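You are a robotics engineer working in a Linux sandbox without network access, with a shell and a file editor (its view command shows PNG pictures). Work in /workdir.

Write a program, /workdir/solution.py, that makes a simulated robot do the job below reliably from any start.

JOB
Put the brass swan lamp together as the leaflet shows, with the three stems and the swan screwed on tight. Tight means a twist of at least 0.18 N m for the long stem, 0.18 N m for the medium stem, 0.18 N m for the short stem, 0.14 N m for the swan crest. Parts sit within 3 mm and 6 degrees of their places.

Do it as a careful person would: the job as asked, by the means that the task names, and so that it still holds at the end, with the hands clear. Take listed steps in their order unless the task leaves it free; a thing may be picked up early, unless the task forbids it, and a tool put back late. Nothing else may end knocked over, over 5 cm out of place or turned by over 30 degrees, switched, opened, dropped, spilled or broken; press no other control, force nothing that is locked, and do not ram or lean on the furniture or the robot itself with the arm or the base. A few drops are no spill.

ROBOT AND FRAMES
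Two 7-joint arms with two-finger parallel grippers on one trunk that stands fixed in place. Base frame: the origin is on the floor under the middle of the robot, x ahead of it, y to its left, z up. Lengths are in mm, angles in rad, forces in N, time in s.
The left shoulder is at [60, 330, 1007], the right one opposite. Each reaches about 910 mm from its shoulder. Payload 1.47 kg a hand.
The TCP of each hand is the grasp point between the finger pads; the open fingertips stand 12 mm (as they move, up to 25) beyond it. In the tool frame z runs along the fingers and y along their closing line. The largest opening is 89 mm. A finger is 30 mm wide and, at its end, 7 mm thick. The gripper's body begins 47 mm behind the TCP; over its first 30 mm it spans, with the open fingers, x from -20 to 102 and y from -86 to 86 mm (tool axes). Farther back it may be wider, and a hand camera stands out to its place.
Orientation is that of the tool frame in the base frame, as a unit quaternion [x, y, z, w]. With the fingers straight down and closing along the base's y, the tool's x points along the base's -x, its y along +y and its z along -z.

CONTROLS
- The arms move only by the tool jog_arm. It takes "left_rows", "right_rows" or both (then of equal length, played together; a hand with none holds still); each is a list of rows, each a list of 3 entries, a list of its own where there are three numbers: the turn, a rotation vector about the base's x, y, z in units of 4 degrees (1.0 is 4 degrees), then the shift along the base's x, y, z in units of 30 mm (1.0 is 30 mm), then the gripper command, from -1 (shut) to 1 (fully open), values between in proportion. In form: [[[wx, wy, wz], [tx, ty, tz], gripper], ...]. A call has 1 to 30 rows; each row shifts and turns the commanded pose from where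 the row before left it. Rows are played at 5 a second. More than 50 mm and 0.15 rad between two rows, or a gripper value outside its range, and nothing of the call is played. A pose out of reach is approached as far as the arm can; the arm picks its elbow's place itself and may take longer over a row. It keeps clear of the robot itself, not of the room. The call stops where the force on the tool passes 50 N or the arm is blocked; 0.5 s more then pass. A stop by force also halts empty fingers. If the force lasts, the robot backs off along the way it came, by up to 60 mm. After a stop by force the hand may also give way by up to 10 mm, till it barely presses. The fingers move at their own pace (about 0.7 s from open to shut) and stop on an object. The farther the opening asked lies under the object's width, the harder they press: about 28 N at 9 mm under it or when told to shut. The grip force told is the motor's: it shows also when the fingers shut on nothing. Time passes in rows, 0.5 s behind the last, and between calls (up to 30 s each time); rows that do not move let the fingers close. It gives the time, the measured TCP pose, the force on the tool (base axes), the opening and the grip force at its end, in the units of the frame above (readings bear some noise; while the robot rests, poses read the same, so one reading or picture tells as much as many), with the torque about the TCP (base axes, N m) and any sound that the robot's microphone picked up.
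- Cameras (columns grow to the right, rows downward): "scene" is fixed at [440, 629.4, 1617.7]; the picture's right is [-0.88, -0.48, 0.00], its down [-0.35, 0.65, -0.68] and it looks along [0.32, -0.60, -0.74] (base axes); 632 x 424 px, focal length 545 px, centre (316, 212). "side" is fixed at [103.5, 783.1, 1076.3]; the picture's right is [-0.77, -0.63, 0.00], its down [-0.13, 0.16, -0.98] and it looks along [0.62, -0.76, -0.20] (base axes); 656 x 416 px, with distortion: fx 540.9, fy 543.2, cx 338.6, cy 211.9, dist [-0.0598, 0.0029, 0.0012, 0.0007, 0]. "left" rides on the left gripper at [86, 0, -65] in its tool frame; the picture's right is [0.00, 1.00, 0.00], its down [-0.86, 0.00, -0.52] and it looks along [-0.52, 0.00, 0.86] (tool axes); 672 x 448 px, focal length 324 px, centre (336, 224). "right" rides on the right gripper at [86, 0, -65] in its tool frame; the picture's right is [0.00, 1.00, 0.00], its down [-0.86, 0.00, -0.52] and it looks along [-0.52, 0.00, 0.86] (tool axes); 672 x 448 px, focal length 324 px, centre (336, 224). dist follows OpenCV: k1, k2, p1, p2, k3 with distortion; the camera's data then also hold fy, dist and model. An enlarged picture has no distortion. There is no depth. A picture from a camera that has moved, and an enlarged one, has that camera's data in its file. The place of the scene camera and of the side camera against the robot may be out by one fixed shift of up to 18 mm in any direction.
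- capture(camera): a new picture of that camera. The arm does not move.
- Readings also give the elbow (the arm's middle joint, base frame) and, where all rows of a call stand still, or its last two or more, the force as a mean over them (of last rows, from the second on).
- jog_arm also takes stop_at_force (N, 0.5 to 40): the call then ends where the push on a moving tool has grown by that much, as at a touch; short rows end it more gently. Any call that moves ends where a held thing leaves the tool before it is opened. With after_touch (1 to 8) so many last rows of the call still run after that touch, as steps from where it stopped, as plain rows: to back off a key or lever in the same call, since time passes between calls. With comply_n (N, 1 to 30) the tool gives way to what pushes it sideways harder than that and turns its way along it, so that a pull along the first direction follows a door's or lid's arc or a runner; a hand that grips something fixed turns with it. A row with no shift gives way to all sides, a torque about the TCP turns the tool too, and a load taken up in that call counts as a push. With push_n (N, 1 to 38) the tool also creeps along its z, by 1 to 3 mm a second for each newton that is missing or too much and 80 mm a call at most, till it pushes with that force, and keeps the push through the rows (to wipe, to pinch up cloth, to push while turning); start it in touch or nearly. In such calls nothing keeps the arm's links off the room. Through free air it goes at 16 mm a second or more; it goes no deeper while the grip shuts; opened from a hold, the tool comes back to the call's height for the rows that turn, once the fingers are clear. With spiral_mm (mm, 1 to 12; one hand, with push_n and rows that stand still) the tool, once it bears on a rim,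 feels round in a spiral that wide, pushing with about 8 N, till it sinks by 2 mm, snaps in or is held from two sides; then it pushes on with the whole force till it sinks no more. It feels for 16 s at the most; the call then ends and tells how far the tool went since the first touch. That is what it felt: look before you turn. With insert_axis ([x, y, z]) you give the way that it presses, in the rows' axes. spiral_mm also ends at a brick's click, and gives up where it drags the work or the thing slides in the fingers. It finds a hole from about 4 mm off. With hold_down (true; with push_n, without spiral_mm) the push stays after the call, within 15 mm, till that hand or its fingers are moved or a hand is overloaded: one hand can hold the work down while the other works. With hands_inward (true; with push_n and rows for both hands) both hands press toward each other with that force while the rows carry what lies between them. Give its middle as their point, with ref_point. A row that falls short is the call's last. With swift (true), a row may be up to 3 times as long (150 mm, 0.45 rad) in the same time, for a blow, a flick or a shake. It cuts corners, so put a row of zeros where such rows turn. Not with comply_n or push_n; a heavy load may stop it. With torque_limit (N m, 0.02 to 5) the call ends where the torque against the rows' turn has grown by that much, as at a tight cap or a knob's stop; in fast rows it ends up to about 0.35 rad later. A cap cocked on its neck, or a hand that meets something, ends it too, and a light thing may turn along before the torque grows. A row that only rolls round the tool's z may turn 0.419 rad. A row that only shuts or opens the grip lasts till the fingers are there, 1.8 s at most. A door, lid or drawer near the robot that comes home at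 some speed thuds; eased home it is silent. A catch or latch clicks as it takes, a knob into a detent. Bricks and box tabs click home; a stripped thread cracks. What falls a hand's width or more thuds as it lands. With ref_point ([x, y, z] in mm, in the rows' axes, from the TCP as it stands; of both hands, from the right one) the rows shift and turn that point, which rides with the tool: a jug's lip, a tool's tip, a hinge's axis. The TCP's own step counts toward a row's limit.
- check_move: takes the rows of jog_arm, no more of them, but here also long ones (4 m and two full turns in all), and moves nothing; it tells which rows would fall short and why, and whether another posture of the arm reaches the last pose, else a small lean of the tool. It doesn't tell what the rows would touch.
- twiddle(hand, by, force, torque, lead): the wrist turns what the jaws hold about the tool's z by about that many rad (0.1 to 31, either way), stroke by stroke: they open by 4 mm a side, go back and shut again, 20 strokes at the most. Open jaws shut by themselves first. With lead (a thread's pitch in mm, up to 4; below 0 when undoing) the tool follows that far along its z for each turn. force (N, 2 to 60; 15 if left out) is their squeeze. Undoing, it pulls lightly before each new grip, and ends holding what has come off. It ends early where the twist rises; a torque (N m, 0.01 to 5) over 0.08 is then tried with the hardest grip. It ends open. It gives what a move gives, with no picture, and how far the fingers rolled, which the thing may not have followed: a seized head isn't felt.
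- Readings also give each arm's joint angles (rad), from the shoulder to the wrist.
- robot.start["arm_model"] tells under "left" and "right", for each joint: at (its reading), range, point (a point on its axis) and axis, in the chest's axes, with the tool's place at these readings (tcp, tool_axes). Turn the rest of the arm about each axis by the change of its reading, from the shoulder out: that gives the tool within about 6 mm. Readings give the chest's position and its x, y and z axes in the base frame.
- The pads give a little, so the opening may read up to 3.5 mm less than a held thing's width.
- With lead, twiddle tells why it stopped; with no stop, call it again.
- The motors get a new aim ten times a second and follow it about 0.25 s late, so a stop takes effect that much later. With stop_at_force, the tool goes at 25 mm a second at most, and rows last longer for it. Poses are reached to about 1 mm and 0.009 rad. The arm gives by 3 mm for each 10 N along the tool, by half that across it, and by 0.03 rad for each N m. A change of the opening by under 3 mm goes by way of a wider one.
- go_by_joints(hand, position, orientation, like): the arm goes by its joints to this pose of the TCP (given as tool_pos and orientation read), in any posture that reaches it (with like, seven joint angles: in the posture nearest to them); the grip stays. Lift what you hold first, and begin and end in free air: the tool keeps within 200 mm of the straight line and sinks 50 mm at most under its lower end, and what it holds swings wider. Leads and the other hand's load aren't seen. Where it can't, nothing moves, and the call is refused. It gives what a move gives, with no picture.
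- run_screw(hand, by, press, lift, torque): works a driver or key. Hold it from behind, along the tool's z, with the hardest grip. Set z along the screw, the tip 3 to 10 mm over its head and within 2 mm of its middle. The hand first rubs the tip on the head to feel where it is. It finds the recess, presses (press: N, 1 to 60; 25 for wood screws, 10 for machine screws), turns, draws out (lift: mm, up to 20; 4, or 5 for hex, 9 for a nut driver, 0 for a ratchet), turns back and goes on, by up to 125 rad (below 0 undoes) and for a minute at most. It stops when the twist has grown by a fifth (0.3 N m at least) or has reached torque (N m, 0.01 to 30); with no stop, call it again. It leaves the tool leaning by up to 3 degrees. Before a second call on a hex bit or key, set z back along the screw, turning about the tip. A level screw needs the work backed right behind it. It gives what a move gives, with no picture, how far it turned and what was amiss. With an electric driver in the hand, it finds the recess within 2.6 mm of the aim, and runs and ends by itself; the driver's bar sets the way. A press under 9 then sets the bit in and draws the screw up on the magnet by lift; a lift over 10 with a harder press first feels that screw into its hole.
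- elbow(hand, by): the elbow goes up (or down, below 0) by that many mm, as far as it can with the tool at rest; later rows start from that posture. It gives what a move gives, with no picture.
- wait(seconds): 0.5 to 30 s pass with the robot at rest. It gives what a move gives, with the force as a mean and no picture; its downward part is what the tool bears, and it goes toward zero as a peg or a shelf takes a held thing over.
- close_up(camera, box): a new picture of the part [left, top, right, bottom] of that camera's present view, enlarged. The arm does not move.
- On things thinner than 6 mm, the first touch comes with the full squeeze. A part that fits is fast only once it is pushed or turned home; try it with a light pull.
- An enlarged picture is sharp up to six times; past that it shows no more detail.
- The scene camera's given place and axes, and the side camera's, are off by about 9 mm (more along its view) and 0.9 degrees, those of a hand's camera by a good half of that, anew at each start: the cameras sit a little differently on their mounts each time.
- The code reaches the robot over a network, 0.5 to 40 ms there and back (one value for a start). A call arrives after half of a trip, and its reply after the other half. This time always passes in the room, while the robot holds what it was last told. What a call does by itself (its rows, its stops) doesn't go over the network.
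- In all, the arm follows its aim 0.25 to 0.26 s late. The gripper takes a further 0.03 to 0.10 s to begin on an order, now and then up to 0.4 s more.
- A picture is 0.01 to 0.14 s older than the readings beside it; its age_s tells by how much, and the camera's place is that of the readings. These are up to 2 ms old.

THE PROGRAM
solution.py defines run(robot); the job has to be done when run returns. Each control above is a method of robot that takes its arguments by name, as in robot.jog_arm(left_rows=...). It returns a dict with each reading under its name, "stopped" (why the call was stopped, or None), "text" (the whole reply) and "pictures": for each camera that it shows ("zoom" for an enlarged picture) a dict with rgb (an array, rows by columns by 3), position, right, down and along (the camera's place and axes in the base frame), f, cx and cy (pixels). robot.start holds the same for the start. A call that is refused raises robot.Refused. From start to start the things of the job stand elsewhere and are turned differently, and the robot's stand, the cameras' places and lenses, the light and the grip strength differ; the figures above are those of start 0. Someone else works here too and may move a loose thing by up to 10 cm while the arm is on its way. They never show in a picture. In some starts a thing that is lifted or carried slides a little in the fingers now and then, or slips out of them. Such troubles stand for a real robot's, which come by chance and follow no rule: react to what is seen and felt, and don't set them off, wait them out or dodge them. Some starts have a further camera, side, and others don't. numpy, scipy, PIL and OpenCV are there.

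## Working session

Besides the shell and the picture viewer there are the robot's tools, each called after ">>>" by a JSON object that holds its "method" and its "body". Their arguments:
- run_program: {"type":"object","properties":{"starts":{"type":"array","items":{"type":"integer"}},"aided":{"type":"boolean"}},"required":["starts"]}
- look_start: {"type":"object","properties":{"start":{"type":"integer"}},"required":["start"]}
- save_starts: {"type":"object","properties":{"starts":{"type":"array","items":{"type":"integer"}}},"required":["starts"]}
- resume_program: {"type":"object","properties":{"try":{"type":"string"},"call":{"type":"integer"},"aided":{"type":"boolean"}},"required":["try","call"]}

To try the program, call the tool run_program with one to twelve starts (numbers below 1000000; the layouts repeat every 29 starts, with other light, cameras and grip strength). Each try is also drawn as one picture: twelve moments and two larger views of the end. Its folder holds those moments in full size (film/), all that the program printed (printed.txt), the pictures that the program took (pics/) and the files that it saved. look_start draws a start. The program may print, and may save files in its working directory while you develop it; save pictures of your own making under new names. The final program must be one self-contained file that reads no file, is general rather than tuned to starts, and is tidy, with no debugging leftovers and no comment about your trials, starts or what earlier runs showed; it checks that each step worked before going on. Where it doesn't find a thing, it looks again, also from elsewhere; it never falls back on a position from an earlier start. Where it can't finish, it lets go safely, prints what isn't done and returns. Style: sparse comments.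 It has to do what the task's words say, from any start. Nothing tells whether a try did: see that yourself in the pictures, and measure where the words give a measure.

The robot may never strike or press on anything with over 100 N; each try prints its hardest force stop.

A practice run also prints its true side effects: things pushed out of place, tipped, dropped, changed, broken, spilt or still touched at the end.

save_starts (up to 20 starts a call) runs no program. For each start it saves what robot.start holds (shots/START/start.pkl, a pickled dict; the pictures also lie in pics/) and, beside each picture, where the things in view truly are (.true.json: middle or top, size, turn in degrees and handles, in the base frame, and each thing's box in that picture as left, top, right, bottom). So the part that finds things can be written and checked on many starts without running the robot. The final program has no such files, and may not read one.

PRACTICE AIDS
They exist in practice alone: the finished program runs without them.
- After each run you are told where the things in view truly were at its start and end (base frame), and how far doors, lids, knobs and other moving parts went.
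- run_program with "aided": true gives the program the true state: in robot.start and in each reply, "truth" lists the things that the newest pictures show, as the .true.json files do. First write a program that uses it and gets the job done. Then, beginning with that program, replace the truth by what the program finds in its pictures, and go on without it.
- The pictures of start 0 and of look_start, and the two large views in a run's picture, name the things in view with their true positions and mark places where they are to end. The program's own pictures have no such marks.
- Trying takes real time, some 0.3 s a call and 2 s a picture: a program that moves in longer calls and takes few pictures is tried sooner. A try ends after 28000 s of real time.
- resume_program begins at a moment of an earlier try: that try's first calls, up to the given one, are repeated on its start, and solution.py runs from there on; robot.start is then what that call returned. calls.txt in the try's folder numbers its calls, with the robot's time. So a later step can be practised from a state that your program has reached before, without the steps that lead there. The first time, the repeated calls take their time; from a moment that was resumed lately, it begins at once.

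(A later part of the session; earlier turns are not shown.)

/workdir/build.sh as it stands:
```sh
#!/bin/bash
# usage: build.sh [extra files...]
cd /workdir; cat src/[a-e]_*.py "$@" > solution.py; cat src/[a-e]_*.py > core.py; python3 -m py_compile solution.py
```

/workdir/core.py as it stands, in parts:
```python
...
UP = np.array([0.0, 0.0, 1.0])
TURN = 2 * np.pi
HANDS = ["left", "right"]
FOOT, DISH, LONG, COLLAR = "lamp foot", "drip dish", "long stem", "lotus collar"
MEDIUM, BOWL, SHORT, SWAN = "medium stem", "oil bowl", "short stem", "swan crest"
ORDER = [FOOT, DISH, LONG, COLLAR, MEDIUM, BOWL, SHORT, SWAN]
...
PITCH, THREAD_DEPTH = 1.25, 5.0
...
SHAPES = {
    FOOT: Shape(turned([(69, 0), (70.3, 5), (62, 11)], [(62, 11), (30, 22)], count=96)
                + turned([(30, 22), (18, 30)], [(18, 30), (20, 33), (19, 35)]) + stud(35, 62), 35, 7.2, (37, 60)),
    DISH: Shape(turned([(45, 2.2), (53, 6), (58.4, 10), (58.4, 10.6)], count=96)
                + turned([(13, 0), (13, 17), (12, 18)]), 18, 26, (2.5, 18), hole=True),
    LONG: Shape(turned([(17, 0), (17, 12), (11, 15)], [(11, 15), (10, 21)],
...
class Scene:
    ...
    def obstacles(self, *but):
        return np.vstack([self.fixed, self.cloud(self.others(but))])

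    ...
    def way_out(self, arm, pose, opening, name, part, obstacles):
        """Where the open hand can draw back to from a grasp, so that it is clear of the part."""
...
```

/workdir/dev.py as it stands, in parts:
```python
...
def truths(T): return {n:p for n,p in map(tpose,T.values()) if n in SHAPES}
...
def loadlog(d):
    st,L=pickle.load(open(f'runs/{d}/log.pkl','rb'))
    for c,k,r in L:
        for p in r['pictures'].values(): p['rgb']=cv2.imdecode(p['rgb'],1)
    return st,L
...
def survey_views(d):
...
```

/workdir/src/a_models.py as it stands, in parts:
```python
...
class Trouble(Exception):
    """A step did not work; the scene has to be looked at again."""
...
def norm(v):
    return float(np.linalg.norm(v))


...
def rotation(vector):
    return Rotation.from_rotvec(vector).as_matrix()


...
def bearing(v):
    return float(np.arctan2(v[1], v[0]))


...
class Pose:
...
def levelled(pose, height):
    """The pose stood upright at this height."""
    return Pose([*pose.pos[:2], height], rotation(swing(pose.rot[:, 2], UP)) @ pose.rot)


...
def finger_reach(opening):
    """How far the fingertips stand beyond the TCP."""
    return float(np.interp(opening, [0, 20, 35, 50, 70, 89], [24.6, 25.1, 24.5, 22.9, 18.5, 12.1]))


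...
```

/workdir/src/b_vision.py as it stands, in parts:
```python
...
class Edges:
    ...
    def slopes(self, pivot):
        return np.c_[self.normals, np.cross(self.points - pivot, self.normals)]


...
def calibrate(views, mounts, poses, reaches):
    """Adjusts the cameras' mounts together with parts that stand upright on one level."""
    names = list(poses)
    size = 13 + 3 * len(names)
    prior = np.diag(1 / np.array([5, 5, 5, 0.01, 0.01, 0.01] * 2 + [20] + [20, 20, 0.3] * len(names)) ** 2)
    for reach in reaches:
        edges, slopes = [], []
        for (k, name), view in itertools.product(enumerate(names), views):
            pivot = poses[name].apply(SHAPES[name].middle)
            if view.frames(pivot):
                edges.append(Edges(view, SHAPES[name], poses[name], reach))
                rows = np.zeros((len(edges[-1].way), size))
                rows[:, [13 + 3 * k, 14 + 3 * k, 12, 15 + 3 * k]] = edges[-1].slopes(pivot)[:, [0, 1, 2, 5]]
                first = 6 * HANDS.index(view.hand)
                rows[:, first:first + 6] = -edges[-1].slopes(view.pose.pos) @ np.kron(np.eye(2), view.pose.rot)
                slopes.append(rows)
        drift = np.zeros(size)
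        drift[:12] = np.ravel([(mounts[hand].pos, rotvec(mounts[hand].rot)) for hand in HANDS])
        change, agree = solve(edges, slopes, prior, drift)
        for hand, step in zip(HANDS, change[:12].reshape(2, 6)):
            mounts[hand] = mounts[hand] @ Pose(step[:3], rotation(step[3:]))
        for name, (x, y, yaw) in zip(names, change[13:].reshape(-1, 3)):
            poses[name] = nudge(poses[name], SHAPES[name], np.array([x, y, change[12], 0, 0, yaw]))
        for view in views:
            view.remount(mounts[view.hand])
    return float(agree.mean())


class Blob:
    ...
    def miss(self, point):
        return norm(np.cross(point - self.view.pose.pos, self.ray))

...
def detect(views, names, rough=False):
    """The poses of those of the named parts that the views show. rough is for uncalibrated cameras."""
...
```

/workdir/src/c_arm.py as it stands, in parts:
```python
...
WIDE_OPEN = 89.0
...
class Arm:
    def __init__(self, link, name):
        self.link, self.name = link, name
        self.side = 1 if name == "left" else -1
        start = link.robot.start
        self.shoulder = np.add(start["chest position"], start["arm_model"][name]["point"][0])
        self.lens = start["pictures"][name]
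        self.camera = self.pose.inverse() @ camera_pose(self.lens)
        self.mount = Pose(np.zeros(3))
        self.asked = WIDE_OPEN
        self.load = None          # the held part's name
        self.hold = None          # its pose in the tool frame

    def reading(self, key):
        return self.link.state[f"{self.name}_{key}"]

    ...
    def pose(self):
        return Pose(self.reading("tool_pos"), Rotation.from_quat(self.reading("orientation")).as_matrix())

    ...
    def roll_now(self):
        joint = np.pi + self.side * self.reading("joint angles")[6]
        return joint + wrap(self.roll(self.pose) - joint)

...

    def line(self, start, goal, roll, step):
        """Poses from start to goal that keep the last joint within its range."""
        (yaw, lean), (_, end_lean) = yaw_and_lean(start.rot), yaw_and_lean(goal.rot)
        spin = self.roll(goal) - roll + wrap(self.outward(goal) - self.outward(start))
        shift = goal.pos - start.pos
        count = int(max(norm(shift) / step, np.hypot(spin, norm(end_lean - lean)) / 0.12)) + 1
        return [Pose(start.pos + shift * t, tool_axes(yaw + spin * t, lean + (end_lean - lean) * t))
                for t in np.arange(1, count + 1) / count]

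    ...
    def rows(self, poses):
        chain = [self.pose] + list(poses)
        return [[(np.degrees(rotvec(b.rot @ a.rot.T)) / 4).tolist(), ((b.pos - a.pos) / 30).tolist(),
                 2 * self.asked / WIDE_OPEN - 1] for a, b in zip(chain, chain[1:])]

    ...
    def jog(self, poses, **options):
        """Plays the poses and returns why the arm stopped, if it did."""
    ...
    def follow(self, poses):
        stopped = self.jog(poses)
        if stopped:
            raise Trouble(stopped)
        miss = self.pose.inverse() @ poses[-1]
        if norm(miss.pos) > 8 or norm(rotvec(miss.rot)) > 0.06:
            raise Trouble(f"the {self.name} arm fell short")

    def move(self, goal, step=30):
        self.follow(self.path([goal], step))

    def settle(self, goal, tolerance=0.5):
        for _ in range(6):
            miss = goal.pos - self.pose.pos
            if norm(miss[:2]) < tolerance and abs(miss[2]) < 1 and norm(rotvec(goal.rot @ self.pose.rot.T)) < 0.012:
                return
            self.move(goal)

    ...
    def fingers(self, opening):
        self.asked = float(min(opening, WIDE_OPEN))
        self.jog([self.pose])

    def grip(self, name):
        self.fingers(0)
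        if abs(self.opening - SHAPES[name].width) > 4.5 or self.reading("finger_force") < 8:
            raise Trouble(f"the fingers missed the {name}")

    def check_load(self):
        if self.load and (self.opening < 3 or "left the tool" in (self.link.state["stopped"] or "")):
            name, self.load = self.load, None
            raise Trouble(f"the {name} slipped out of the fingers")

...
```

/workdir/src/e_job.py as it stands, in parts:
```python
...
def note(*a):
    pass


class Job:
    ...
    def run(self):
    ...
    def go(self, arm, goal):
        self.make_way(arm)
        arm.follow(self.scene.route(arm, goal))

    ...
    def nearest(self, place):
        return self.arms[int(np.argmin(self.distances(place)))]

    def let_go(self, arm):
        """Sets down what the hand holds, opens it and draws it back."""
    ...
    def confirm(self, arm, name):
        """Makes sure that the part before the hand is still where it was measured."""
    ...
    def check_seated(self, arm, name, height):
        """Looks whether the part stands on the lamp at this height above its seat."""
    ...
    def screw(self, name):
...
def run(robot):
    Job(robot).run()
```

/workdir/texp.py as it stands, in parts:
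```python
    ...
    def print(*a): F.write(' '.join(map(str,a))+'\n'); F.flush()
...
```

```bash
cd /workdir && cat src/e_job.py
```

```text
# ---------------------------------------------------------------- the job

# The left hand's first looks at the table: place, yaw and lean. The right hand mirrors them.
SURVEY = [((560, 380, 1050), 1.57, (0, 0)), ((570, 260, 960), 1.57, (0.4, -0.2)), ((560, 130, 1050), 1.57, (0, 0)),
          ((500, 40, 1050), 1.05, (0.15, 0.1)), ((560, -40, 1050), 1.57, (0, 0)), ((620, 200, 1050), 3.14, (0, 0)),
          ((540, 100, 960), -1.57, (0, 0.4)), ((570, 210, 1050), -1.57, (0, 0)), ((560, 380, 1050), -1.57, (0, 0)),
          ((590, 530, 1050), -2.0, (0, 0))]
# Distance and slant of the camera, in order of preference.
FROM_ABOVE = [(230, 0.42), (250, 0.7), (320, 0.42), (330, 0.75), (420, 0.6), (420, 0.95)]
FROM_ASIDE = [(240, 0.8), (290, 0.7), (300, 0.95), (360, 0.7), (420, 0.9)]
FROM_AFAR = [(360, 0.35), (400, 0.6), (450, 0.35), (460, 0.85)]

EASY_REACH, SCREW_REACH = 590.0, 630.0  # level distances from a shoulder to the lamp
TIGHT = {LONG: 0.18, MEDIUM: 0.18, SHORT: 0.18, SWAN: 0.14}
TRIES = 7


def note(*a):
    pass


class Job:
    def __init__(self, robot):
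        self.link = Link(robot)
        self.arms = [Arm(self.link, name) for name in HANDS]
        self.scene = Scene()
        self.done = []

    def run(self):
        try:
            self.attempt(self.survey)
            self.attempt(self.place_foot)
            for name in ORDER[1:]:
                self.attempt(self.add, name)
                self.done.append(name)
            print("The lamp is assembled and tight.")
        except Trouble as trouble:
            print(f"Stopped: {trouble}. Not done: {', '.join(n for n in ORDER[1:] if n not in self.done)}.")
        for arm in sorted(self.arms, key=lambda arm: arm.load is None):
            for step in (self.let_go, self.park):
                with contextlib.suppress(Trouble):
                    step(arm)

    def attempt(self, step, *arguments):
        for left in reversed(range(TRIES)):
            try:
                return step(*arguments)
            except Trouble as trouble:
                if not left:
                    raise
                print(f"Trying again: {trouble}.")
                note("TROUBLE", str(trouble))
                for arm in self.arms:
                    if not arm.load:
                        with contextlib.suppress(Trouble):
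                            self.let_go(arm)

    # ------------------------------------------------------------ getting about

    def rest(self, arm):
        return arm.upright(arm.shoulder + [350, 190 * arm.side, 70], np.pi)

    def park(self, arm):
        if norm(arm.pose.pos - self.rest(arm).pos) > 20:
            arm.follow(self.scene.route(arm, self.rest(arm)) if self.scene.board else arm.path([self.rest(arm)]))

    def make_way(self, arm):
        self.park(self.arms[arm is self.arms[0]])

    def go(self, arm, goal):
        self.make_way(arm)
        arm.follow(self.scene.route(arm, goal))

    def distances(self, place):
        return [norm((place - arm.shoulder)[:2]) for arm in self.arms]

    def nearest(self, place):
        return self.arms[int(np.argmin(self.distances(place)))]

    def let_go(self, arm):
        """Sets down what the hand holds, opens it and draws it back."""
        if arm.load:
            self.set_aside(arm)
        if arm.exit is not None:
            exit_way, arm.exit = arm.exit, None
            arm.fingers(arm.clear_opening)
            arm.move(arm.pose.shifted(exit_way), 10)

    # ------------------------------------------------------------ looking

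    def survey(self):
        """Calibrates both hand cameras and finds the board and the parts."""
        views, scene = [], self.scene
        for arm in self.arms:
            self.make_way(arm)
            arm.asked = 4.0
            for place, yaw, lean in SURVEY:
                mirror = np.array([1, arm.side, 1])
                arm.move(Pose(place * mirror, tool_axes(yaw * arm.side, lean * mirror[:2])), 40)
                views.append(arm.look())
            arm.asked = WIDE_OPEN
        mounts = {arm.name: arm.mount for arm in self.arms}
        for rough, reaches in ((True, (14, 10, 7, 5, 3, 2)), (False, (5, 3, 2, 1.5, 1.5))):
            scene.parts = detect(views, ORDER, rough)
            upright = {name: pose for name, pose in scene.parts.items() if pose.tilt < 0.1}
            if len(upright) < 3:
                raise Trouble("too few parts are in sight")
            level = np.median([pose.pos[2] for pose in upright.values()])
            standing = {name: levelled(pose, level) for name, pose in upright.items()
                        if abs(pose.pos[2] - level) < (25 if rough else 5)}
            agreement = calibrate(views, mounts, standing, reaches)
            note("calibrate", rough, list(standing), agreement, [(m.pos, np.degrees(rotvec(m.rot))) for m in mounts.values()])
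        if agreement < 0.6:
            raise Trouble("the pictures do not agree with each other")
        for arm in self.arms:
            arm.mount = mounts[arm.name]
        scene.parts.update(standing)
        scene.map_board(views, next(iter(standing.values())).pos[2])
        note("board", scene.board.pos, scene.half, scene.pegs)
        for name in ORDER:
            if name not in scene.parts:
                self.search(name, scene.board.pos, views)
            note("seen", name, scene.parts[name])

    def look_at(self, arm, target, stances, but=(), points=None):
        """Pictures of the target from two sides."""
        views = []
        for side in (1, -1) if arm.roll_now() < np.pi else (-1, 1):
            for pose in self.scene.viewpoints(arm, target, side, stances, but)[:4]:
                self.make_way(arm)
                try:
                    route = self.scene.route(arm, pose)
                except Trouble:
                    continue
                arm.follow(route)
                if not arm.load and arm.asked < WIDE_OPEN:
                    arm.fingers(WIDE_OPEN)
                views.append(arm.look(points))
                break
        return views

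    def only(self, views, *names):
        """The views with all other parts blanked out."""
        held = [arm for arm in self.arms if arm.load and arm.load not in names]
        solids = self.scene.solids(self.scene.others([*names, *(arm.load for arm in held)]))
        solids += [solid for arm in held for solid in SHAPES[arm.load].solids(arm.pose @ arm.hold)]
        return [view.without(solids) for view in views]

    def search(self, name, near, views=()):
        """Looks for a part where unexplained brass shows, then ever farther from a place."""
        scene, visited, views = self.scene, [], list(views)
        level = scene.board.pos[2] + 15
        grid = sorted(scene.felt_spots(0, scene.half[0] * 0.99), key=lambda spot: norm(spot - near))
        while True:
            found = detect(self.only(views[-6:], name), [name] + [n for n in ORDER if n not in scene.parts and n != name])
            scene.parts.update(found)
            if name in found:
                return
            blobs = [blob for view in self.only(views, name) for blob in find_blobs(view) if blob.ray[2] < -0.3]
            hints = [blob.view.pose.pos + blob.ray * (level - blob.view.pose.pos[2]) / blob.ray[2] for blob in blobs]
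            hints = sorted((hint for hint in hints if scene.inset(hint) > -150), key=lambda hint: norm(hint - near))
            fresh = [spot for spot in hints + [near] + grid if all(norm((spot - old)[:2]) > 45 for old in visited)]
            if not fresh:
                raise Trouble(f"the {name} is nowhere in sight")
            visited.append(np.r_[fresh[0][:2], level])
            note("search", name, visited[-1], len(hints))
            views += self.look_at(self.nearest(fresh[0]), visited[-1], FROM_AFAR, [name])

    def locate(self, name):
        """Measures a loose part where it was last seen, or finds it anew."""
        scene, shape = self.scene, SHAPES[name]
        for _ in range(3):
            guess = scene.parts[name]
            middle = guess.apply(shape.middle)
            views = self.look_at(self.nearest(middle), middle, FROM_ABOVE, [name], ball(middle, shape.radius + 45))
            pose, support = fit(self.only(views, name), shape, guess, (8, 5, 3, 2, 1.2, 1))
            note("locate", name, pose, support, len(views))
            if support > 0.55:
                if pose.tilt < 0.05 and abs(pose.pos[2] - scene.board.pos[2]) < 3:
                    pose = fit(self.only(views, name), shape, levelled(pose, scene.board.pos[2]), (2, 1.2, 1),
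                               (5, 5, 0.1, 0.001, 0.001, 0.2))[0]
                scene.parts[name] = pose
                note("located", name, pose)
                return
            self.search(name, middle, views)
        raise Trouble(f"the {name} cannot be made out")

    def fit_lamp(self, views, reaches):
        """Fits what has been built to the views. Returns how far it lies from its known place, and the support."""
        scene = self.scene
        foot = Pose(scene.parts[FOOT].pos)
        lamp = Shape([solid - foot.pos for solid in scene.solids(scene.built)])
        pose, support = fit(self.only(views, *scene.built), lamp, foot, reaches, (20, 20, 0.02, 1e-4, 1e-4, 0.02))
        return (pose.pos - foot.pos) * [1, 1, 0], support

    def inspect_lamp(self, arm):
        """Measures where the lamp stands and returns the pictures."""
        scene = self.scene
        for _ in range(3):
            top, foot = scene.built[-1], scene.parts[FOOT].pos
            target = scene.parts[top].pos if top != FOOT else foot + UP * 30
            views = self.look_at(arm, target, FROM_ASIDE, scene.built, scene.cloud(scene.built[-4:]))
            shift, support = self.fit_lamp(views, (8, 5, 3, 2, 1.2, 1))
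            note("lamp", FOOT, Pose(foot + shift), support, arm.name, len(views), shift)
            if support < 0.45:
                shift = self.find_lamp()
            for name in scene.built:
                scene.parts[name] = scene.parts[name].shifted(shift)
            if support >= 0.45:
                return views
        raise Trouble("the lamp cannot be made out")

    def find_lamp(self):
        """How far the lamp has been moved, as seen from well above."""
        scene = self.scene
        foot = scene.parts[FOOT].pos
        views = self.only(self.look_at(self.nearest(foot), foot, [(470, 0.5), (520, 0.7)], scene.built), *scene.built)
        shifts = np.array(list(itertools.product(range(-130, 131, 4), range(-130, 131, 4), [0])), float)
        scores = np.zeros(len(shifts))
        for view, (radius, sign) in itertools.product(views, ((63, 1), (77, -1))):
            pixels = view.project(foot + shifts[:, None] + ring(radius, 5))
            scores += sign * sample((view.brass - 0.5) * view.open, pixels).sum(1)
        return shifts[np.argmax(scores)]

    def look_at_load(self, arm):
        """Measures how the part sits between the fingers."""
        shape = SHAPES[arm.load]
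        guess = arm.pose @ arm.hold
        views = self.only([arm.look(guess.apply(shape.cloud * [1.3, 1.3, 1]))], arm.load)
        pose, support = fit(views, shape, guess, (8, 5, 3, 2, 1.2, 0.8, 0.6), (6, 2, 6, 0.01, 0.05, 0.2), arm.pose.rot)
        hold = arm.pose.inverse() @ pose
        note("inhand", arm.load, pose, support, hold.pos - arm.hold.pos, np.degrees(rotvec(hold.rot @ arm.hold.rot.T)), arm.opening)
        if support < 0.4:
            return False
        # The pads keep the part's axis in the plane midway between them.
        axis = hold.rot[:, 2]
        arm.hold = Pose(hold.pos * [1, 0, 1], rotation(swing(axis, unit(axis * [1, 0, 1]))) @ hold.rot)
        return True

    def confirm(self, arm, name):
        """Makes sure that the part before the hand is still where it was measured."""
        shape, known = SHAPES[name], self.scene.parts[name]
        views = self.only([arm.look(known.apply(shape.cloud * [1.3, 1.3, 1]))], name)
        pose, support = fit(views, shape, known, (4, 2.5, 1.5, 1), (5, 5, 1, 0.02, 0.02, 0.1))
        note("confirm", name, pose, support, pose.pos - known.pos)
        if support < 0.4 or norm(pose.pos - known.pos) > 5:
            raise Trouble(f"the {name} is no longer where it was")

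    # ------------------------------------------------------------ handling

    def take(self, name, arm, grasp, opening, out):
        self.go(arm, out)
        arm.fingers(opening)
        arm.settle(out, 1.0)
        self.confirm(arm, name)
        arm.exit, arm.clear_opening = out.pos - grasp.pos, opening
        if arm.feel(grasp.pos, 4) and norm(arm.pose.pos - grasp.pos) > 3:
            raise Trouble(f"the fingers met something on their way to the {name}")
        self.confirm(arm, name)
        arm.grip(name)
        note("gripped", arm.opening, arm.reading("wrist_force"), arm.pose.pos - grasp.pos)

    def lift(self, name, arm):
        arm.load, arm.hold = name, arm.pose.inverse() @ self.scene.parts[name]
        if SHAPES[name].hole is not None:
            self.scene.pegs.append(self.scene.parts[name].pos)
        with self.carrying(arm):
            arm.move(arm.pose.shifted(UP * 25), 8)

    @contextlib.contextmanager
    def carrying(self, arm):
        """Keeps track of where a part comes down if it is lost on the way."""
        name = arm.load
        try:
            yield
        except Trouble:
            self.scene.parts[name] = levelled(arm.pose @ arm.hold, self.scene.board.pos[2])
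            raise

    def choose_grasp(self, name, part, placings):
        """The best grasp from which the arm can go on to one of the placings."""
        for arm, grasp, opening, out in itertools.islice(self.scene.grasps(self.arms, name, part), 60):
            for pose, above, _ in itertools.islice(placings(arm, name, grasp.inverse() @ part, opening), 2):
                self.make_way(arm)
                if arm.can_follow(arm.path([out, grasp, grasp.shifted(UP * 25), above, pose])):
                    note("grasp", name, arm.name, yaw_and_lean(grasp.rot), arm.roll(grasp), (grasp.inverse() @ part).pos, opening, "place", yaw_and_lean(pose.rot), arm.roll(pose))
                    return arm, grasp, opening, out
        return None

    def stagings(self, arm, name, hold, opening, keep_free=()):
        """Placings on free felt from where the part can go on to the lamp."""
        scene, shape = self.scene, SHAPES[name]
        taken = np.vstack([scene.footprints(name), *keep_free])
        spots = [(max(self.distances(spot)) - 3 * min(np.linalg.norm(taken - spot, axis=1).min() - shape.radius, 70), spot)
                 for spot in scene.felt_spots(40, 25) if np.linalg.norm(taken - spot, axis=1).min() > shape.radius + 15]
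        spots = [spot for _, spot in sorted(spots, key=lambda entry: entry[0])]
        for spot in spots[:40:4]:
            targets = [Pose(spot, rotation(UP * TURN * k / 12)) for k in range(12)]
            yield from itertools.islice(scene.placings(arm, name, hold, targets, 25, opening), 1)
        lying = scene.parts[name].rot
        for spot in spots[:40:4] if scene.parts[name].tilt > 0.8 else ():
            rot = rotation(UP * (bearing(self.nearest(spot).shoulder - spot) - bearing(lying[:, 2]))) @ lying
            origin = spot - rot @ shape.middle * [1, 1, 0] - UP * (shape.cloud @ rot[2]).min()
            yield from scene.placings(arm, name, hold, [Pose(origin, rot)], 25, opening)

    def set_aside(self, arm, keep_free=()):
        """Sets the held part down on free felt."""
        name = arm.load
        with self.carrying(arm):
            placing = next(self.stagings(arm, name, arm.hold, arm.clear_opening, keep_free), None)
            if placing is None:
                raise Trouble(f"there is no room to set the {name} down")
            pose, above, out = placing
            self.go(arm, above)
            arm.feel(pose.pos - UP * 10, 3, 1.5)
        self.release(arm, out.pos - pose.pos)

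    def release(self, arm, exit_way):
        self.scene.parts[arm.load] = arm.pose @ arm.hold
        arm.load, arm.exit = None, exit_way
        self.let_go(arm)

    def move_aside(self, name, keep_free=()):
        plan = self.choose_grasp(name, self.scene.parts[name], lambda *held: self.stagings(*held, keep_free))
        if plan is None:
            raise Trouble(f"no hand can take the {name}")
        self.take(name, *plan)
        self.lift(name, plan[0])
        self.look_at_load(plan[0])
        self.set_aside(plan[0], keep_free)

    # ------------------------------------------------------------ the steps

    def best_site(self, *ignored):
        """The cost and place of the best site that the foot can be slid to in a straight line."""
        foot, taken = self.scene.parts[FOOT].pos, self.scene.footprints(FOOT, *ignored)
        passage = min(SHAPES[FOOT].radius + 8, np.linalg.norm(taken - foot, axis=1).min() - 1)

        def cost(site):
            near, far = sorted(self.distances(site))
            crowd = max(0, 105 - np.linalg.norm(taken - site, axis=1).min())
            edge = max(0, 25 - self.scene.inset(site))
            slide = 15 + 0.1 * norm(site - foot) if site is not foot else 0
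            return (1000 * (near > SCREW_REACH) + max(0, near - EASY_REACH) + 0.5 * max(0, far - SCREW_REACH)
                    + 0.5 * crowd + 5 * edge + slide)

        sites = sorted([foot, *self.scene.felt_spots(55, 10)], key=cost)
        site = next(site for site in sites if line_gap(taken, foot, site) > passage)
        return cost(site), site

    def place_foot(self):
        """Slides the foot, which is too heavy to lift, to where both hands can work on it."""
        scene = self.scene
        for _ in range(5):
            self.locate(FOOT)
            cost, site = self.best_site()
            foot = scene.parts[FOOT].pos
            note("site", foot, site, cost, self.distances(site))
            if norm(site - foot) > 1:
                self.slide_foot(site)
            elif cost < 1000:
                return
            else:
                site = self.best_site(*ORDER)[1]
                blocker = min(ORDER[1:], key=lambda name: line_gap(scene.cloud([name]), foot, site))
                self.locate(blocker)
                self.move_aside(blocker, [ring(r, 0) + place for place in np.linspace(foot, site, 4) for r in (30, 75)])
        raise Trouble("the foot is out of reach")

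    def slide_foot(self, site):
        scene = self.scene
        foot = scene.parts[FOOT]
        shift = (site - foot.pos) * [1, 1, 0]

        def ends(arm, name, hold, opening):
            halfway = foot.shifted(shift / 2) @ hold.inverse()
            free = scene.clearance(arm, halfway, opening, scene.obstacles(FOOT)) > 10
            return scene.placings(arm, name, hold, [foot.shifted(shift)] if free else [], 0, opening)

        plan = self.choose_grasp(FOOT, foot, ends)
        if plan is None:
            raise Trouble("no hand can slide the foot")
        arm = plan[0]
        self.take(FOOT, *plan)
        start = arm.pose.pos
        blocked = arm.feel(start + shift, 35)
        note("slid", arm.pose.pos - start, shift, arm.reading("wrist_force"), arm.opening, self.link.state["stopped"])
        scene.parts[FOOT] = foot.shifted((arm.pose.pos - start) * [1, 1, 0])
        arm.move(arm.pose.shifted(-2 * unit(shift)))
        self.let_go(arm)
        if blocked:
            raise Trouble("the foot would not slide")

    def add(self, name):
        if name not in self.scene.built:
            arm = next((arm for arm in self.arms if arm.load), None) or self.fetch(name)
            self.put_on(arm, name)
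            self.check_seated(arm, name, THREAD_DEPTH * SHAPES[name].screwed)
        if SHAPES[name].screwed:
            self.screw(name)

    def fetch(self, name):
        for _ in range(3):
            self.locate(name)
            plan = self.choose_grasp(name, self.scene.parts[name], self.scene.seatings)
            if plan:
                self.take(name, *plan)
                self.lift(name, plan[0])
                return plan[0]
            self.move_aside(name)
        raise Trouble(f"no hand can bring the {name} to the lamp")

    def hover(self, arm, name):
        """Brings the held part over the stud. Returns the tool's pose for it seated, and the way out."""
        def seating():
            for pose, above, out in itertools.islice(self.scene.seatings(arm, name, arm.hold, arm.clear_opening), 6):
                if arm.can_follow(arm.path([above, pose])):
                    return pose, above, out
            return None

        placing = self.look_at_load(arm) and seating()
        if not placing:
            self.set_aside(arm)
            raise Trouble(f"the {name} sat badly in the fingers")
        pose, above, out = placing
        target, lift = pose @ arm.hold, above.pos - pose.pos
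        self.go(arm, above)
        self.look_at_load(arm)
        shift, support = self.fit_lamp([arm.look()], (6, 4, 2.5, 1.5))
        note("lampcheck", shift, support)
        if support < 0.4 or norm(shift) > 3:
            self.inspect_lamp(arm)
            raise Trouble("the lamp was no longer where it had been")
        arm.settle((target @ arm.hold.inverse()).shifted(lift - UP * (HOVER - 5)), 0.4)
        return target @ arm.hold.inverse(), out.pos - pose.pos

    def put_on(self, arm, name):
        allowance = 2.0 if SHAPES[name].screwed else 3.0
        with self.carrying(arm):
            seated, exit_way = self.hover(arm, name)
            start = arm.pose
            touched = arm.feel(seated.pos - UP * 4, 3, 1.2)
            note("touch", name, arm.pose @ arm.hold, touched, arm.pose.pos - seated.pos, arm.reading("wrist_force"))
            if arm.pose.pos[2] > seated.pos[2] + allowance:
                r = arm.jog([arm.pose] * 3, push_n=5, spiral_mm=4, insert_axis=[0, 0, -1])
                note("spiral", r, arm.pose.pos - seated.pos, arm.reading("wrist_force"))
            miss = arm.pose.pos - seated.pos
            if not touched or miss[2] > allowance or norm(miss[:2]) > 6:
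                arm.move(Pose([*arm.pose.pos[:2], start.pos[2] + HOVER - 5], arm.pose.rot), 6)
                self.inspect_lamp(arm)
                raise Trouble(f"the {name} did not go onto the stud")
        self.release(arm, exit_way)

    def check_seated(self, arm, name, height):
        """Looks whether the part stands on the lamp at this height above its seat."""
        scene, shape = self.scene, SHAPES[name]
        scene.built = ORDER[:ORDER.index(name) + 1]
        scene.parts[name] = Pose(scene.seat(name) + UP * height, levelled(scene.parts[name], 0).rot)
        views = self.inspect_lamp(arm)
        pose, support = fit(self.only(views, name), shape, scene.parts[name], (6, 4, 2.5, 1.5, 1), (1, 1, 6, 0.02, 0.02, 0.3))
        miss = pose.pos - scene.parts[name].pos
        note("seated", name, pose, support, miss)
        if support < 0.4 or norm(miss) > 5:
            scene.built.pop()
            raise Trouble(f"the {name} does not sit on the lamp")
        scene.parts[name].rot = levelled(pose, 0).rot
        return miss[2]

    def screw(self, name):
        scene, shape = self.scene, SHAPES[name]
        arm = self.nearest(scene.seat(name))
        part, obstacles = scene.parts[name], scene.obstacles(name)
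        if name == SWAN:
            opening, tips = 72, 0.0
            roll = (bearing(part.rot[:, 0]) - bearing(part.pos - arm.shoulder)) % np.pi + np.pi
            roll = np.clip(roll, np.pi, TURN - 0.3)
        else:
            opening, tips, roll = shape.width + 16, shape.band[0] - 10, 1.5 * np.pi
        grasp = arm.upright(part.pos + UP * (tips + finger_reach(shape.width)), roll)
        out = scene.way_out(arm, grasp, opening, name, part, obstacles)
        if out is None:
            raise Trouble(f"no hand can turn the {name}")
        self.go(arm, out)
        arm.fingers(opening)
        arm.exit, arm.clear_opening = out.pos - grasp.pos, opening
        if arm.feel(grasp.pos, 4):
            raise Trouble(f"the fingers met something on their way to the {name}")
        arm.settle(grasp, 0.4)
        self.turn(arm, name, grasp, opening)
        self.let_go(arm)
        self.check_seated(arm, name, 0)

    def turn(self, arm, name, grasp, opening):
        if name == SWAN:
            raise SystemExit
        for _ in range(3):
            reply = self.link.call("twiddle", hand=arm.name, by=31, force=20, torque=0.45, lead=PITCH)
            note("twiddle", reply["stopped"], reply.get("fingers rolled"), reply.get("strokes"), arm.pose.pos - grasp.pos)
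            if reply["stopped"]:
                break


def run(robot):
    Job(robot).run()
```

```bash
cd /workdir && cat texp.py; echo ------; cat tmp/body.py; echo ------; cat dev.py; echo -----; cat tools.py; ls runs | head -50; cat t_survey.py
```

```text
import numpy as np
from scipy.spatial.transform import Rotation as R
def run(robot):
    S=[robot.start]; h='left'; F=open('o.txt','w')
    def print(*a): F.write(' '.join(map(str,a))+'\n'); F.flush()
    def yaw(): 
        m=R.from_quat(S[0][h+'_orientation']).as_matrix(); return np.arctan2(m[1,0],m[0,0])
    def jog(rows,**k):
        S[0]=robot.jog_arm(left_rows=rows,**k); return S[0]
    def roll(a,g,step,dz=0,still=0,**k):
        n=int(abs(a)/step)+1
        return jog([[[0,0,np.degrees(a/n)/4],[0,0,dz/n/30],g]]*n+[[[0,0,0],[0,0,0],g]]*still,**k)
    def tr():
        r=robot.capture(camera=h); return [int(t['yaw']) for t in r['truth'] if 'stem' in t['name'] or 'crest' in t['name'] or 'foot' in t['name']]
    def pr(t,*a):
        r=S[0]; print(t,round(np.degrees(yaw()),1),r[h+'_tool_pos'][2],r[h+'_wrist_force'],r[h+'_moment'][2],r[h+'_opening'],r[h+'_finger_force'],(r['stopped'] or '')[-60:],*a)
    Z=[0,0,0]; op=2*40/89-1
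#BODY
------
    op=2*72/89-1
    print(tr())
    jog([[Z,[0,0,17/5/30],op]]*5)
    for k in range(8):
        jog([[Z,Z,-1]]); 
        if k<2: pr('grip')
        r=roll(-np.pi+0.45*(k==7),-1,0.3,-0.625,torque_limit=0.15); pr('roll')
        if r['stopped'] or k==7: break
        jog([[Z,Z,op]]); roll(np.pi,op,0.4)
    print(tr())
    for k in range(26):
        roll(-0.06,-1,0.03); pr('slow',tr(),[l for l in S[0]['text'].split('\n') if 'crack' in l or 'sound' in l])
    jog([[Z,Z,op]]); print(tr())
------
import pickle,sys,time
sys.path.insert(0,'/workdir')
from core import *
from tools import montage
np.set_printoptions(precision=2,suppress=True,linewidth=200)
def tpose(t):
    n=t['name'].replace('five-spout ','')
    R=rotation(UP*np.radians(t['yaw']))
    p=np.array(t['centre'],float); p[2]=t['foot_top_z'][0]
    return n,Pose(p,R)
def truths(T): return {n:p for n,p in map(tpose,T.values()) if n in SHAPES}
def mkview(l,mounts=None):
    return View(l['pic'],l['h'],mounts[l['h']] if mounts else Pose(np.zeros(3)),Pose(l['pos'],l['rot']).apply(box_corners(hand_boxes(l['opening'])[:6])))
def overlay(view,items,S=1,edges=None,gamma=0.7):
    im=(255*(np.clip(view.rgb,0,255)/255)**gamma).astype(np.uint8)
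    im[view.open<1]=im[view.open<1]//2+np.uint8([0,0,60])
    im=cv2.resize(im,None,fx=S,fy=S,interpolation=cv2.INTER_CUBIC)
    for sh,p in items:
        if not view.frames(p.apply(sh.middle),-sh.radius): continue
        pts,_=outline(view,[p.apply(q) for q in sh.pieces])
        if sh.hole is not None: pts=np.vstack([pts,p.apply(sh.hole)[::2]])
        for u in view.project(pts): cv2.circle(im,tuple(np.clip(((u+.5)*S-.5)*16,-1e6,1e6).astype(int).tolist()),16,(255,0,0),-1,cv2.LINE_AA,4)
    return im
def loadlog(d):
    st,L=pickle.load(open(f'runs/{d}/log.pkl','rb'))
    for c,k,r in L:
        for p in r['pictures'].values(): p['rgb']=cv2.imdecode(p['rgb'],1)
    return st,L
class Replay:
    """serves the logged replies in order"""
    Refused=type('Refused',(Exception,),{})
    def __init__(s,d,stop=None):
        s.start,s.L=loadlog(d); s.i=0; s.stop=stop or len(s.L)
    def __getattr__(s,c):
        def f(**k):
            if s.i>=s.stop: raise StopIteration
            if c=='check_move' and s.L[s.i][0]!=c: return dict(text='',pictures={})
            while s.L[s.i][0]=='check_move' and c!='check_move': s.i+=1
            cc,kk,r=s.L[s.i]; s.i+=1
            assert cc==c or {c,cc}=={'capture','close_up'},(s.i,c,cc)
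            return r
        return f
def survey_views(d):
    st,L=loadlog(d); V=[]; last=st
    for c,k,r in L:
        if 'left_tool_pos' in r: last=r
        if r['pictures']:
            h=k['camera']; P=Pose(last[h+'_tool_pos'],Rotation.from_quat(last[h+'_orientation']).as_matrix())
            V.append(mkview(dict(pic=list(r['pictures'].values())[0],h=h,pos=P.pos,rot=P.rot,opening=last[h+'_opening'])))
        if len(V)==20: return V
-----
import sys,glob
from PIL import Image
def montage(files,out,cols=2,scale=1.0):
    ims=[Image.open(f).convert('RGB') if isinstance(f,str) else Image.fromarray(f) for f in files]
    w=max(i.width for i in ims);h=max(i.height for i in ims)
    rows=(len(ims)+cols-1)//cols
    M=Image.new('RGB',(w*cols,h*rows))
    for k,i in enumerate(ims): M.paste(i,((k%cols)*w,(k//cols)*h))
    if scale!=1: M=M.resize((int(M.width*scale),int(M.height*scale)),Image.LANCZOS)
    M.save(out)
if __name__=='__main__':
    montage(sys.argv[4:],sys.argv[1],int(sys.argv[2]),float(sys.argv[3]))
003_start0
004_start0
005_start0
006_start0
007_start1
007_start10
007_start11
007_start12
007_start2
007_start3
007_start4
007_start5
007_start6
007_start7
007_start8
007_start9
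008_start0
009_start0
009_start13
009_start14
009_start24
010_start0
010_start13
011_start13
012_start13
013_start13
014_start13
import pickle
SURVEY=[((480,200,1020),50,(0.3,0.0)),((540,130,1050),90,(0,0)),((570,260,960),90,(0.4,-0.2)),((620,230,1050),180,(0,0)),((540,170,960),-90,(0,0.4)),((540,400,1050),-90,(0,0))]
def run(robot):
    link=Link(robot); arms=[Arm(link,'left'),Arm(link,'right')]; log=[]; T={}
    oc=link.call
    def call(c,**k):
        r=oc(c,**k)
        for t in r.get('truth',[]): T[t['name']]=t
        if r['pictures']:
            a=arms[k['camera']=='right']; log.append(dict(tag=tag,h=a.name,pic=list(r['pictures'].values())[0],pos=a.pose.pos,rot=a.pose.rot,opening=a.opening,truth=dict(T)))
        return r
    link.call=call; tag='survey'
    for t in robot.start['truth']: T[t['name']]=t
    for a in arms: log.append(dict(tag=tag,h=a.name,pic=a.lens,pos=a.pose.pos,rot=a.pose.rot,opening=a.opening,truth=dict(T)))
    def park(a):
        y=-a.side*1.15; a.move(Pose([370,a.side*450,1060],tool_axes(y,0.5*heading(y)))); print('park',a.reading('joint angles'),round(a.roll_now(),2))
    park(arms[1])
    for a in arms:
        a.asked=4.
        for p,y,l in SURVEY[::a.side]:
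            P=Pose([p[0],a.side*p[1],p[2]],tool_axes(np.radians(y)*a.side,(l[0],l[1]*a.side)))
            try: a.move(P)
            except Trouble as e: print(e)
            if robot.start['left_tool_pos'][0]==425.3: print(a.reaches(P),a.reading('joint angles'),round(a.roll_now(),2))
            a.look()
        park(a)
    if robot.start['left_tool_pos'][0]==425.3:
        a=arms[1]; a.asked=89.
        for a,n,azs in ((arms[1],'swan crest',(65,-115)),(arms[1],'five-spout oil bowl',(50,)),(arms[1],'lamp foot',(55,)),(arms[1],'short stem',(50,)),(arms[0],'drip dish',(-60,)),(arms[0],'lotus collar',(-70,)),(arms[0],'long stem',(-50,)),(arms[0],'medium stem',(-65,))):
            a.asked=89.; tag='side '+n; C=np.array(T[n]['centre'])-[6*('bowl' in n),0,0]; sz=np.array(T[n]['size'])
            pts=np.vstack([ring(sz[0]/2,-sz[2]/2),ring(sz[0]/2,sz[2]/2)])+C
            for az in np.radians(azs):
                R=tool_axes(az,0.8*heading(az)); cam=C-heading(az)*230; cam[2]=825
                P=Pose(cam-R@a.camera.pos,R)
                a.move(P.shifted(UP*130)); a.move(P); a.look(pts); a.move(P.shifted(UP*130))
            tag='top '+n
            for r in (np.pi/2,np.pi*1.5):
                d=(C-a.shoulder)[:2]; p=a.shoulder[:2]+unit(d)*min(norm(d),690)
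                a.move(a.upright(np.r_[p,920],r)); a.look(pts)
            park(a)
    pickle.dump(log,open('log.pkl','wb'))
```

View /workdir/start0/pics/000_scene.png

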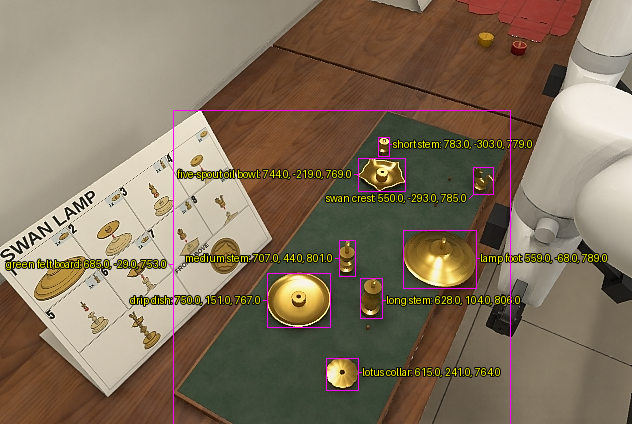

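```bash
cd /workdir && python3 - <<'E'
import re
def sub(f,a,b,n=1):
    s=open(f).read(); assert s.count(a)>=1,(f,a); open(f,'w').write(s.replace(a,b) if n==0 else s.replace(a,b,n))
f='src/c_arm.py'
sub(f,"""        self.hold = None          # its pose in the tool frame
""","""        self.hold = None          # its pose in the tool frame
        self.exit = None          # the shift that draws the open fingers clear of the part between them
        self.clear_opening = WIDE_OPEN
""")
sub(f,"def line(self, start, goal, roll, step):","def line(self, start, goal, roll, step, turn=0.12):")
sub(f,"norm(end_lean - lean)) / 0.12))","norm(end_lean - lean)) / turn))")
sub(f,"""    def grip(self, name):
        self.fingers(0)
        if abs(self.opening - SHAPES[name].width) > 4.5 or""","""    def grip(self, name, width):
        self.fingers(0)
        if abs(self.opening - width) > 4.5 or""")
sub(f,"""    def check_load(self):""","""    def tighten(self, wanted):
        \"\"\"Turns clockwise by small steps. Returns the highest twist that two steps running have met.\"\"\"
        borne, last = 0.0, self.reading("moment")[2]
        while borne < wanted and self.roll_now() > 0.45:
            start = self.pose
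            self.follow([Pose(start.pos, rotation(-UP * angle) @ start.rot) for angle in (0.02, 0.04, 0.06)])
            twist = self.reading("moment")[2]
            note("twist", twist, self.roll_now(), self.reading("wrist_force"), self.opening)
            borne, last = max(borne, min(last, twist)), twist
        return borne

    def check_load(self):""")
f='src/e_job.py'
sub(f,"        arm.grip(name)\n","        arm.grip(name, SHAPES[name].width)\n")
s=open(f).read()
i=s.index("    def screw(self, name):"); j=s.index("def run(robot):")
s=s[:i]+'''    def screw(self, name):
        scene, (tips, width, opening, tight) = self.scene, SCREWING[name]
        part = scene.parts[name]
        arm = self.nearest(part.pos)
        roll = STROKE_START
        if name == SWAN:
            roll = STROKE_END + 0.2 + (bearing(part.rot[:, 0]) - bearing(part.pos - arm.shoulder) - STROKE_END - 0.2) % np.pi
        grasp = arm.upright(part.pos + UP * (tips + finger_reach(width)), roll)
        out = scene.way_out(arm, grasp, opening, name, part, scene.obstacles(name))
        if out is None:
            raise Trouble(f"no hand can turn the {name}")
        self.reach_round(name, arm, grasp, opening, out)
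        arm.settle(grasp, 0.4)
        twists = []
        for _ in range(16):
            arm.grip(name, width)
            if self.stroke(arm, name, grasp.pos - part.pos):
                twists.append(self.tighten(arm, name))
                note("tightened", name, twists)
                if twists[-1] > FIRM - 0.08 or sum(twist > SNUG for twist in twists) == 3:
                    break
            arm.fingers(opening)
            roll = arm.roll_now() + np.pi if name == SWAN else STROKE_START
            again = arm.upright(grasp.pos + scene.parts[name].pos - part.pos, roll if roll <= STROKE_START else roll - np.pi)
            arm.follow(arm.line(arm.pose, again, arm.roll_now(), 30, turn=0.38))
        self.let_go(arm)
        height = self.check_seated(arm, name, (scene.parts[name].pos - scene.seat(name))[2])
        if height > 2.5:
            scene.parts[name] = levelled(scene.parts[name], scene.seat(name)[2] + min(height, THREAD_DEPTH))
            raise Trouble(f"the {name} did not run down its thread")
        # The fingers slip on a round stem sooner than on the swan, whose twist passes through every joint below.
        if max(twists, default=0) < (FIRM - 0.08 if name == SWAN else SNUG):
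            raise Trouble(f"the {name} did not come tight")

    def stroke(self, arm, name, tool_offset):
        """Turns the gripped part down its thread, slowly near the end. Returns whether it has come snug."""
        part, seat, first = self.scene.parts[name], self.scene.seat(name), arm.roll_now()

        def height(roll):
            return max(part.pos[2] - seat[2] - (first - roll) * PITCH / TURN, 0)

        rolls = [first]
        while rolls[-1] > STROKE_END:
            rolls.append(max(rolls[-1] - (0.3 if height(rolls[-1]) > 0.25 else 0.08), STROKE_END))
        stopped = arm.jog([arm.upright(seat + tool_offset + UP * height(roll), roll) for roll in rolls[1:]], torque_limit=SNUG)
        last = arm.roll_now()
        note("stroke", first, last, height(last), arm.pose.pos - seat - tool_offset, arm.reading("wrist_force"), arm.reading("moment"), arm.opening, stopped and stopped[-40:])
        if stopped and height(last) > 2:
            arm.move(arm.upright(part.pos + tool_offset, first))
            raise Trouble(f"the {name} jammed on its thread")
        self.scene.parts[name] = Pose(seat + UP * height(last), rotation(UP * (last - first)) @ part.rot)
        return height(last) <= 2 and (bool(stopped) or arm.reading("moment")[2] > SNUG)

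    def tighten(self, arm, name):
        first = arm.roll_now()
        twist = arm.tighten(FIRM)
        self.scene.parts[name].rot = rotation(UP * (arm.roll_now() - first)) @ self.scene.parts[name].rot
        return twist


'''+s[j:]
s=s.replace("""TIGHT = {LONG: 0.18, MEDIUM: 0.18, SHORT: 0.18, SWAN: 0.14}
""","""# For screwing: the fingertips' height on the part, its width there and the opening that clears it.
SCREWING = {LONG: (54, 30, 46), MEDIUM: (36, 28, 44), SHORT: (2.5, 26, 42), SWAN: (17, 15, 72)}
STROKE_START, STROKE_END = 5.6, 1.4
SNUG, FIRM = 0.12, 0.34  # N m
""").replace("(tips, width, opening, tight)","(tips, width, opening)")
s=s.replace('''    def take(self, name, arm, grasp, opening, out):
        self.go(arm, out)''','''    def reach_round(self, name, arm, grasp, opening, out):
        self.go(arm, out)''').replace('''way to the {name}")
        self.confirm(arm, name)
''','''way to the {name}")

    def take(self, name, arm, grasp, opening, out):
        self.reach_round(name, arm, grasp, opening, out)
        self.confirm(arm, name)
''')
s=s.replace("        return miss[2]\n","        return height + miss[2]\n").replace('"""Looks whether the part stands on the lamp at this height above its seat."""','"""Looks whether the part stands on the lamp about this high above its seat. Returns the height seen."""')
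open(f,'w').write(s)

f='src/b_vision.py'
sub(f,"""    size = 13 + 3 * len(names)
    prior = np.diag(1 / np.array([5, 5, 5, 0.01, 0.01, 0.01] * 2 + [20] + [20, 20, 0.3] * len(names)) ** 2)
""","""    size = 15 + 3 * len(names)  # the mounts, the level, the parts' places and yaws, each camera's glow
    prior = np.diag(1 / np.array([5, 5, 5, 0.01, 0.01, 0.01] * 2 + [20] + [20, 20, 0.3] * len(names) + [0.2] * 2) ** 2)
""")
sub(f,"""                slopes.append(rows)
""","""                rows[:, HANDS.index(view.hand) - 2] = edges[-1].grain
                slopes.append(rows)
""")
E
./build.sh t_log.py; cat > tmp/pegs.py <<'E'
from dev import *
for d in ('010_start0','010_start13'):
    V=survey_views(d); st,L=loadlog(d); T={}
    for c,k,r in L[:60]:
        for t in r.get('truth',[]): T[t['name']]=t
    mounts={h:Pose(np.zeros(3)) for h in HANDS}
    for rough, reaches in ((True, (14, 10, 7, 5, 3, 2)), (False, (5, 3, 2, 1.5, 1.5))):
        parts = detect(V, ORDER, rough)
        upright = {name: pose for name, pose in parts.items() if pose.tilt < 0.1}
        level = np.median([pose.pos[2] for pose in upright.values()])
        standing = {name: levelled(pose, level) for name, pose in upright.items() if abs(pose.pos[2] - level) < (25 if rough else 5)}
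        a = calibrate(V, mounts, standing, reaches)
    tr=truths(T)
    print(d,a,[(n,standing[n].pos-tr[n].pos) for n in standing])
    print([ (n,t['centre'],t['size']) for n,t in T.items() if n.replace('five-spout ','') not in SHAPES])
    pickle.dump((mounts,standing),open(f'tmp/cal_{d}.pkl','wb'))
E
./py tmp/pegs.py
```

```text
Traceback (most recent call last):
  File "/workdir/tmp/pegs.py", line 12, in <module>
    a = calibrate(V, mounts, standing, reaches)
  File "/workdir/core.py", line 409, in calibrate
    for name, (x, y, yaw) in zip(names, change[13:].reshape(-1, 3)):
                                        ~~~~~~~~~~~~~~~~~~~^^^^^^^
ValueError: cannot reshape array of size 26 into shape (3)
```

```bash
cd /workdir && sed -i 's/change\[13:\].reshape/change[13:-2].reshape/' src/b_vision.py && ./build.sh t_log.py && time ./py tmp/pegs.py
```

```text
010_start0 0.8432751029683284 [('short stem', array([-0.15, -0.26,  1.06])), ('medium stem', array([-0.94, -0.12,  1.06])), ('lamp foot', array([-1.03, -0.  ,  1.06])), ('long stem', array([-0.81, -0.07,  1.06])), ('oil bowl', array([ 4.64, -0.02,  1.06])), ('swan crest', array([-2.26, -0.3 ,  1.06])), ('drip dish', array([-1.37, -0.4 ,  1.06])), ('lotus collar', array([-0.73, -0.24,  1.06]))]
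[('green felt board', [685.0, -29.0, 753.0], [860.0, 320.0, 27.0]), ('swan lamp leaflet', [1003.0, 233.0, 873.0], [420.0, 193.0, 265.0])]
010_start13 0.8790720232802522 [('short stem', array([-0.48, -0.29,  0.2 ])), ('lotus collar', array([-0.73,  0.2 ,  0.2 ])), ('medium stem', array([-0.09,  0.07,  0.2 ])), ('drip dish', array([0.13, 0.02, 0.2 ])), ('lamp foot', array([-0.04, -0.11,  0.2 ])), ('long stem', array([-0.13, -0.18,  0.2 ])), ('swan crest', array([-0.32, -0.94,  0.2 ])), ('oil bowl', array([ 4.57, -0.18,  0.2 ]))]
[('green felt board', [521.0, 79.0, 753.0], [860.0, 320.0, 27.0]), ('swan lamp leaflet', [888.0, 217.0, 873.0], [420.0, 193.0, 265.0])]
real	0m17.558s
user	0m16.886s
sys	0m0.525s
```

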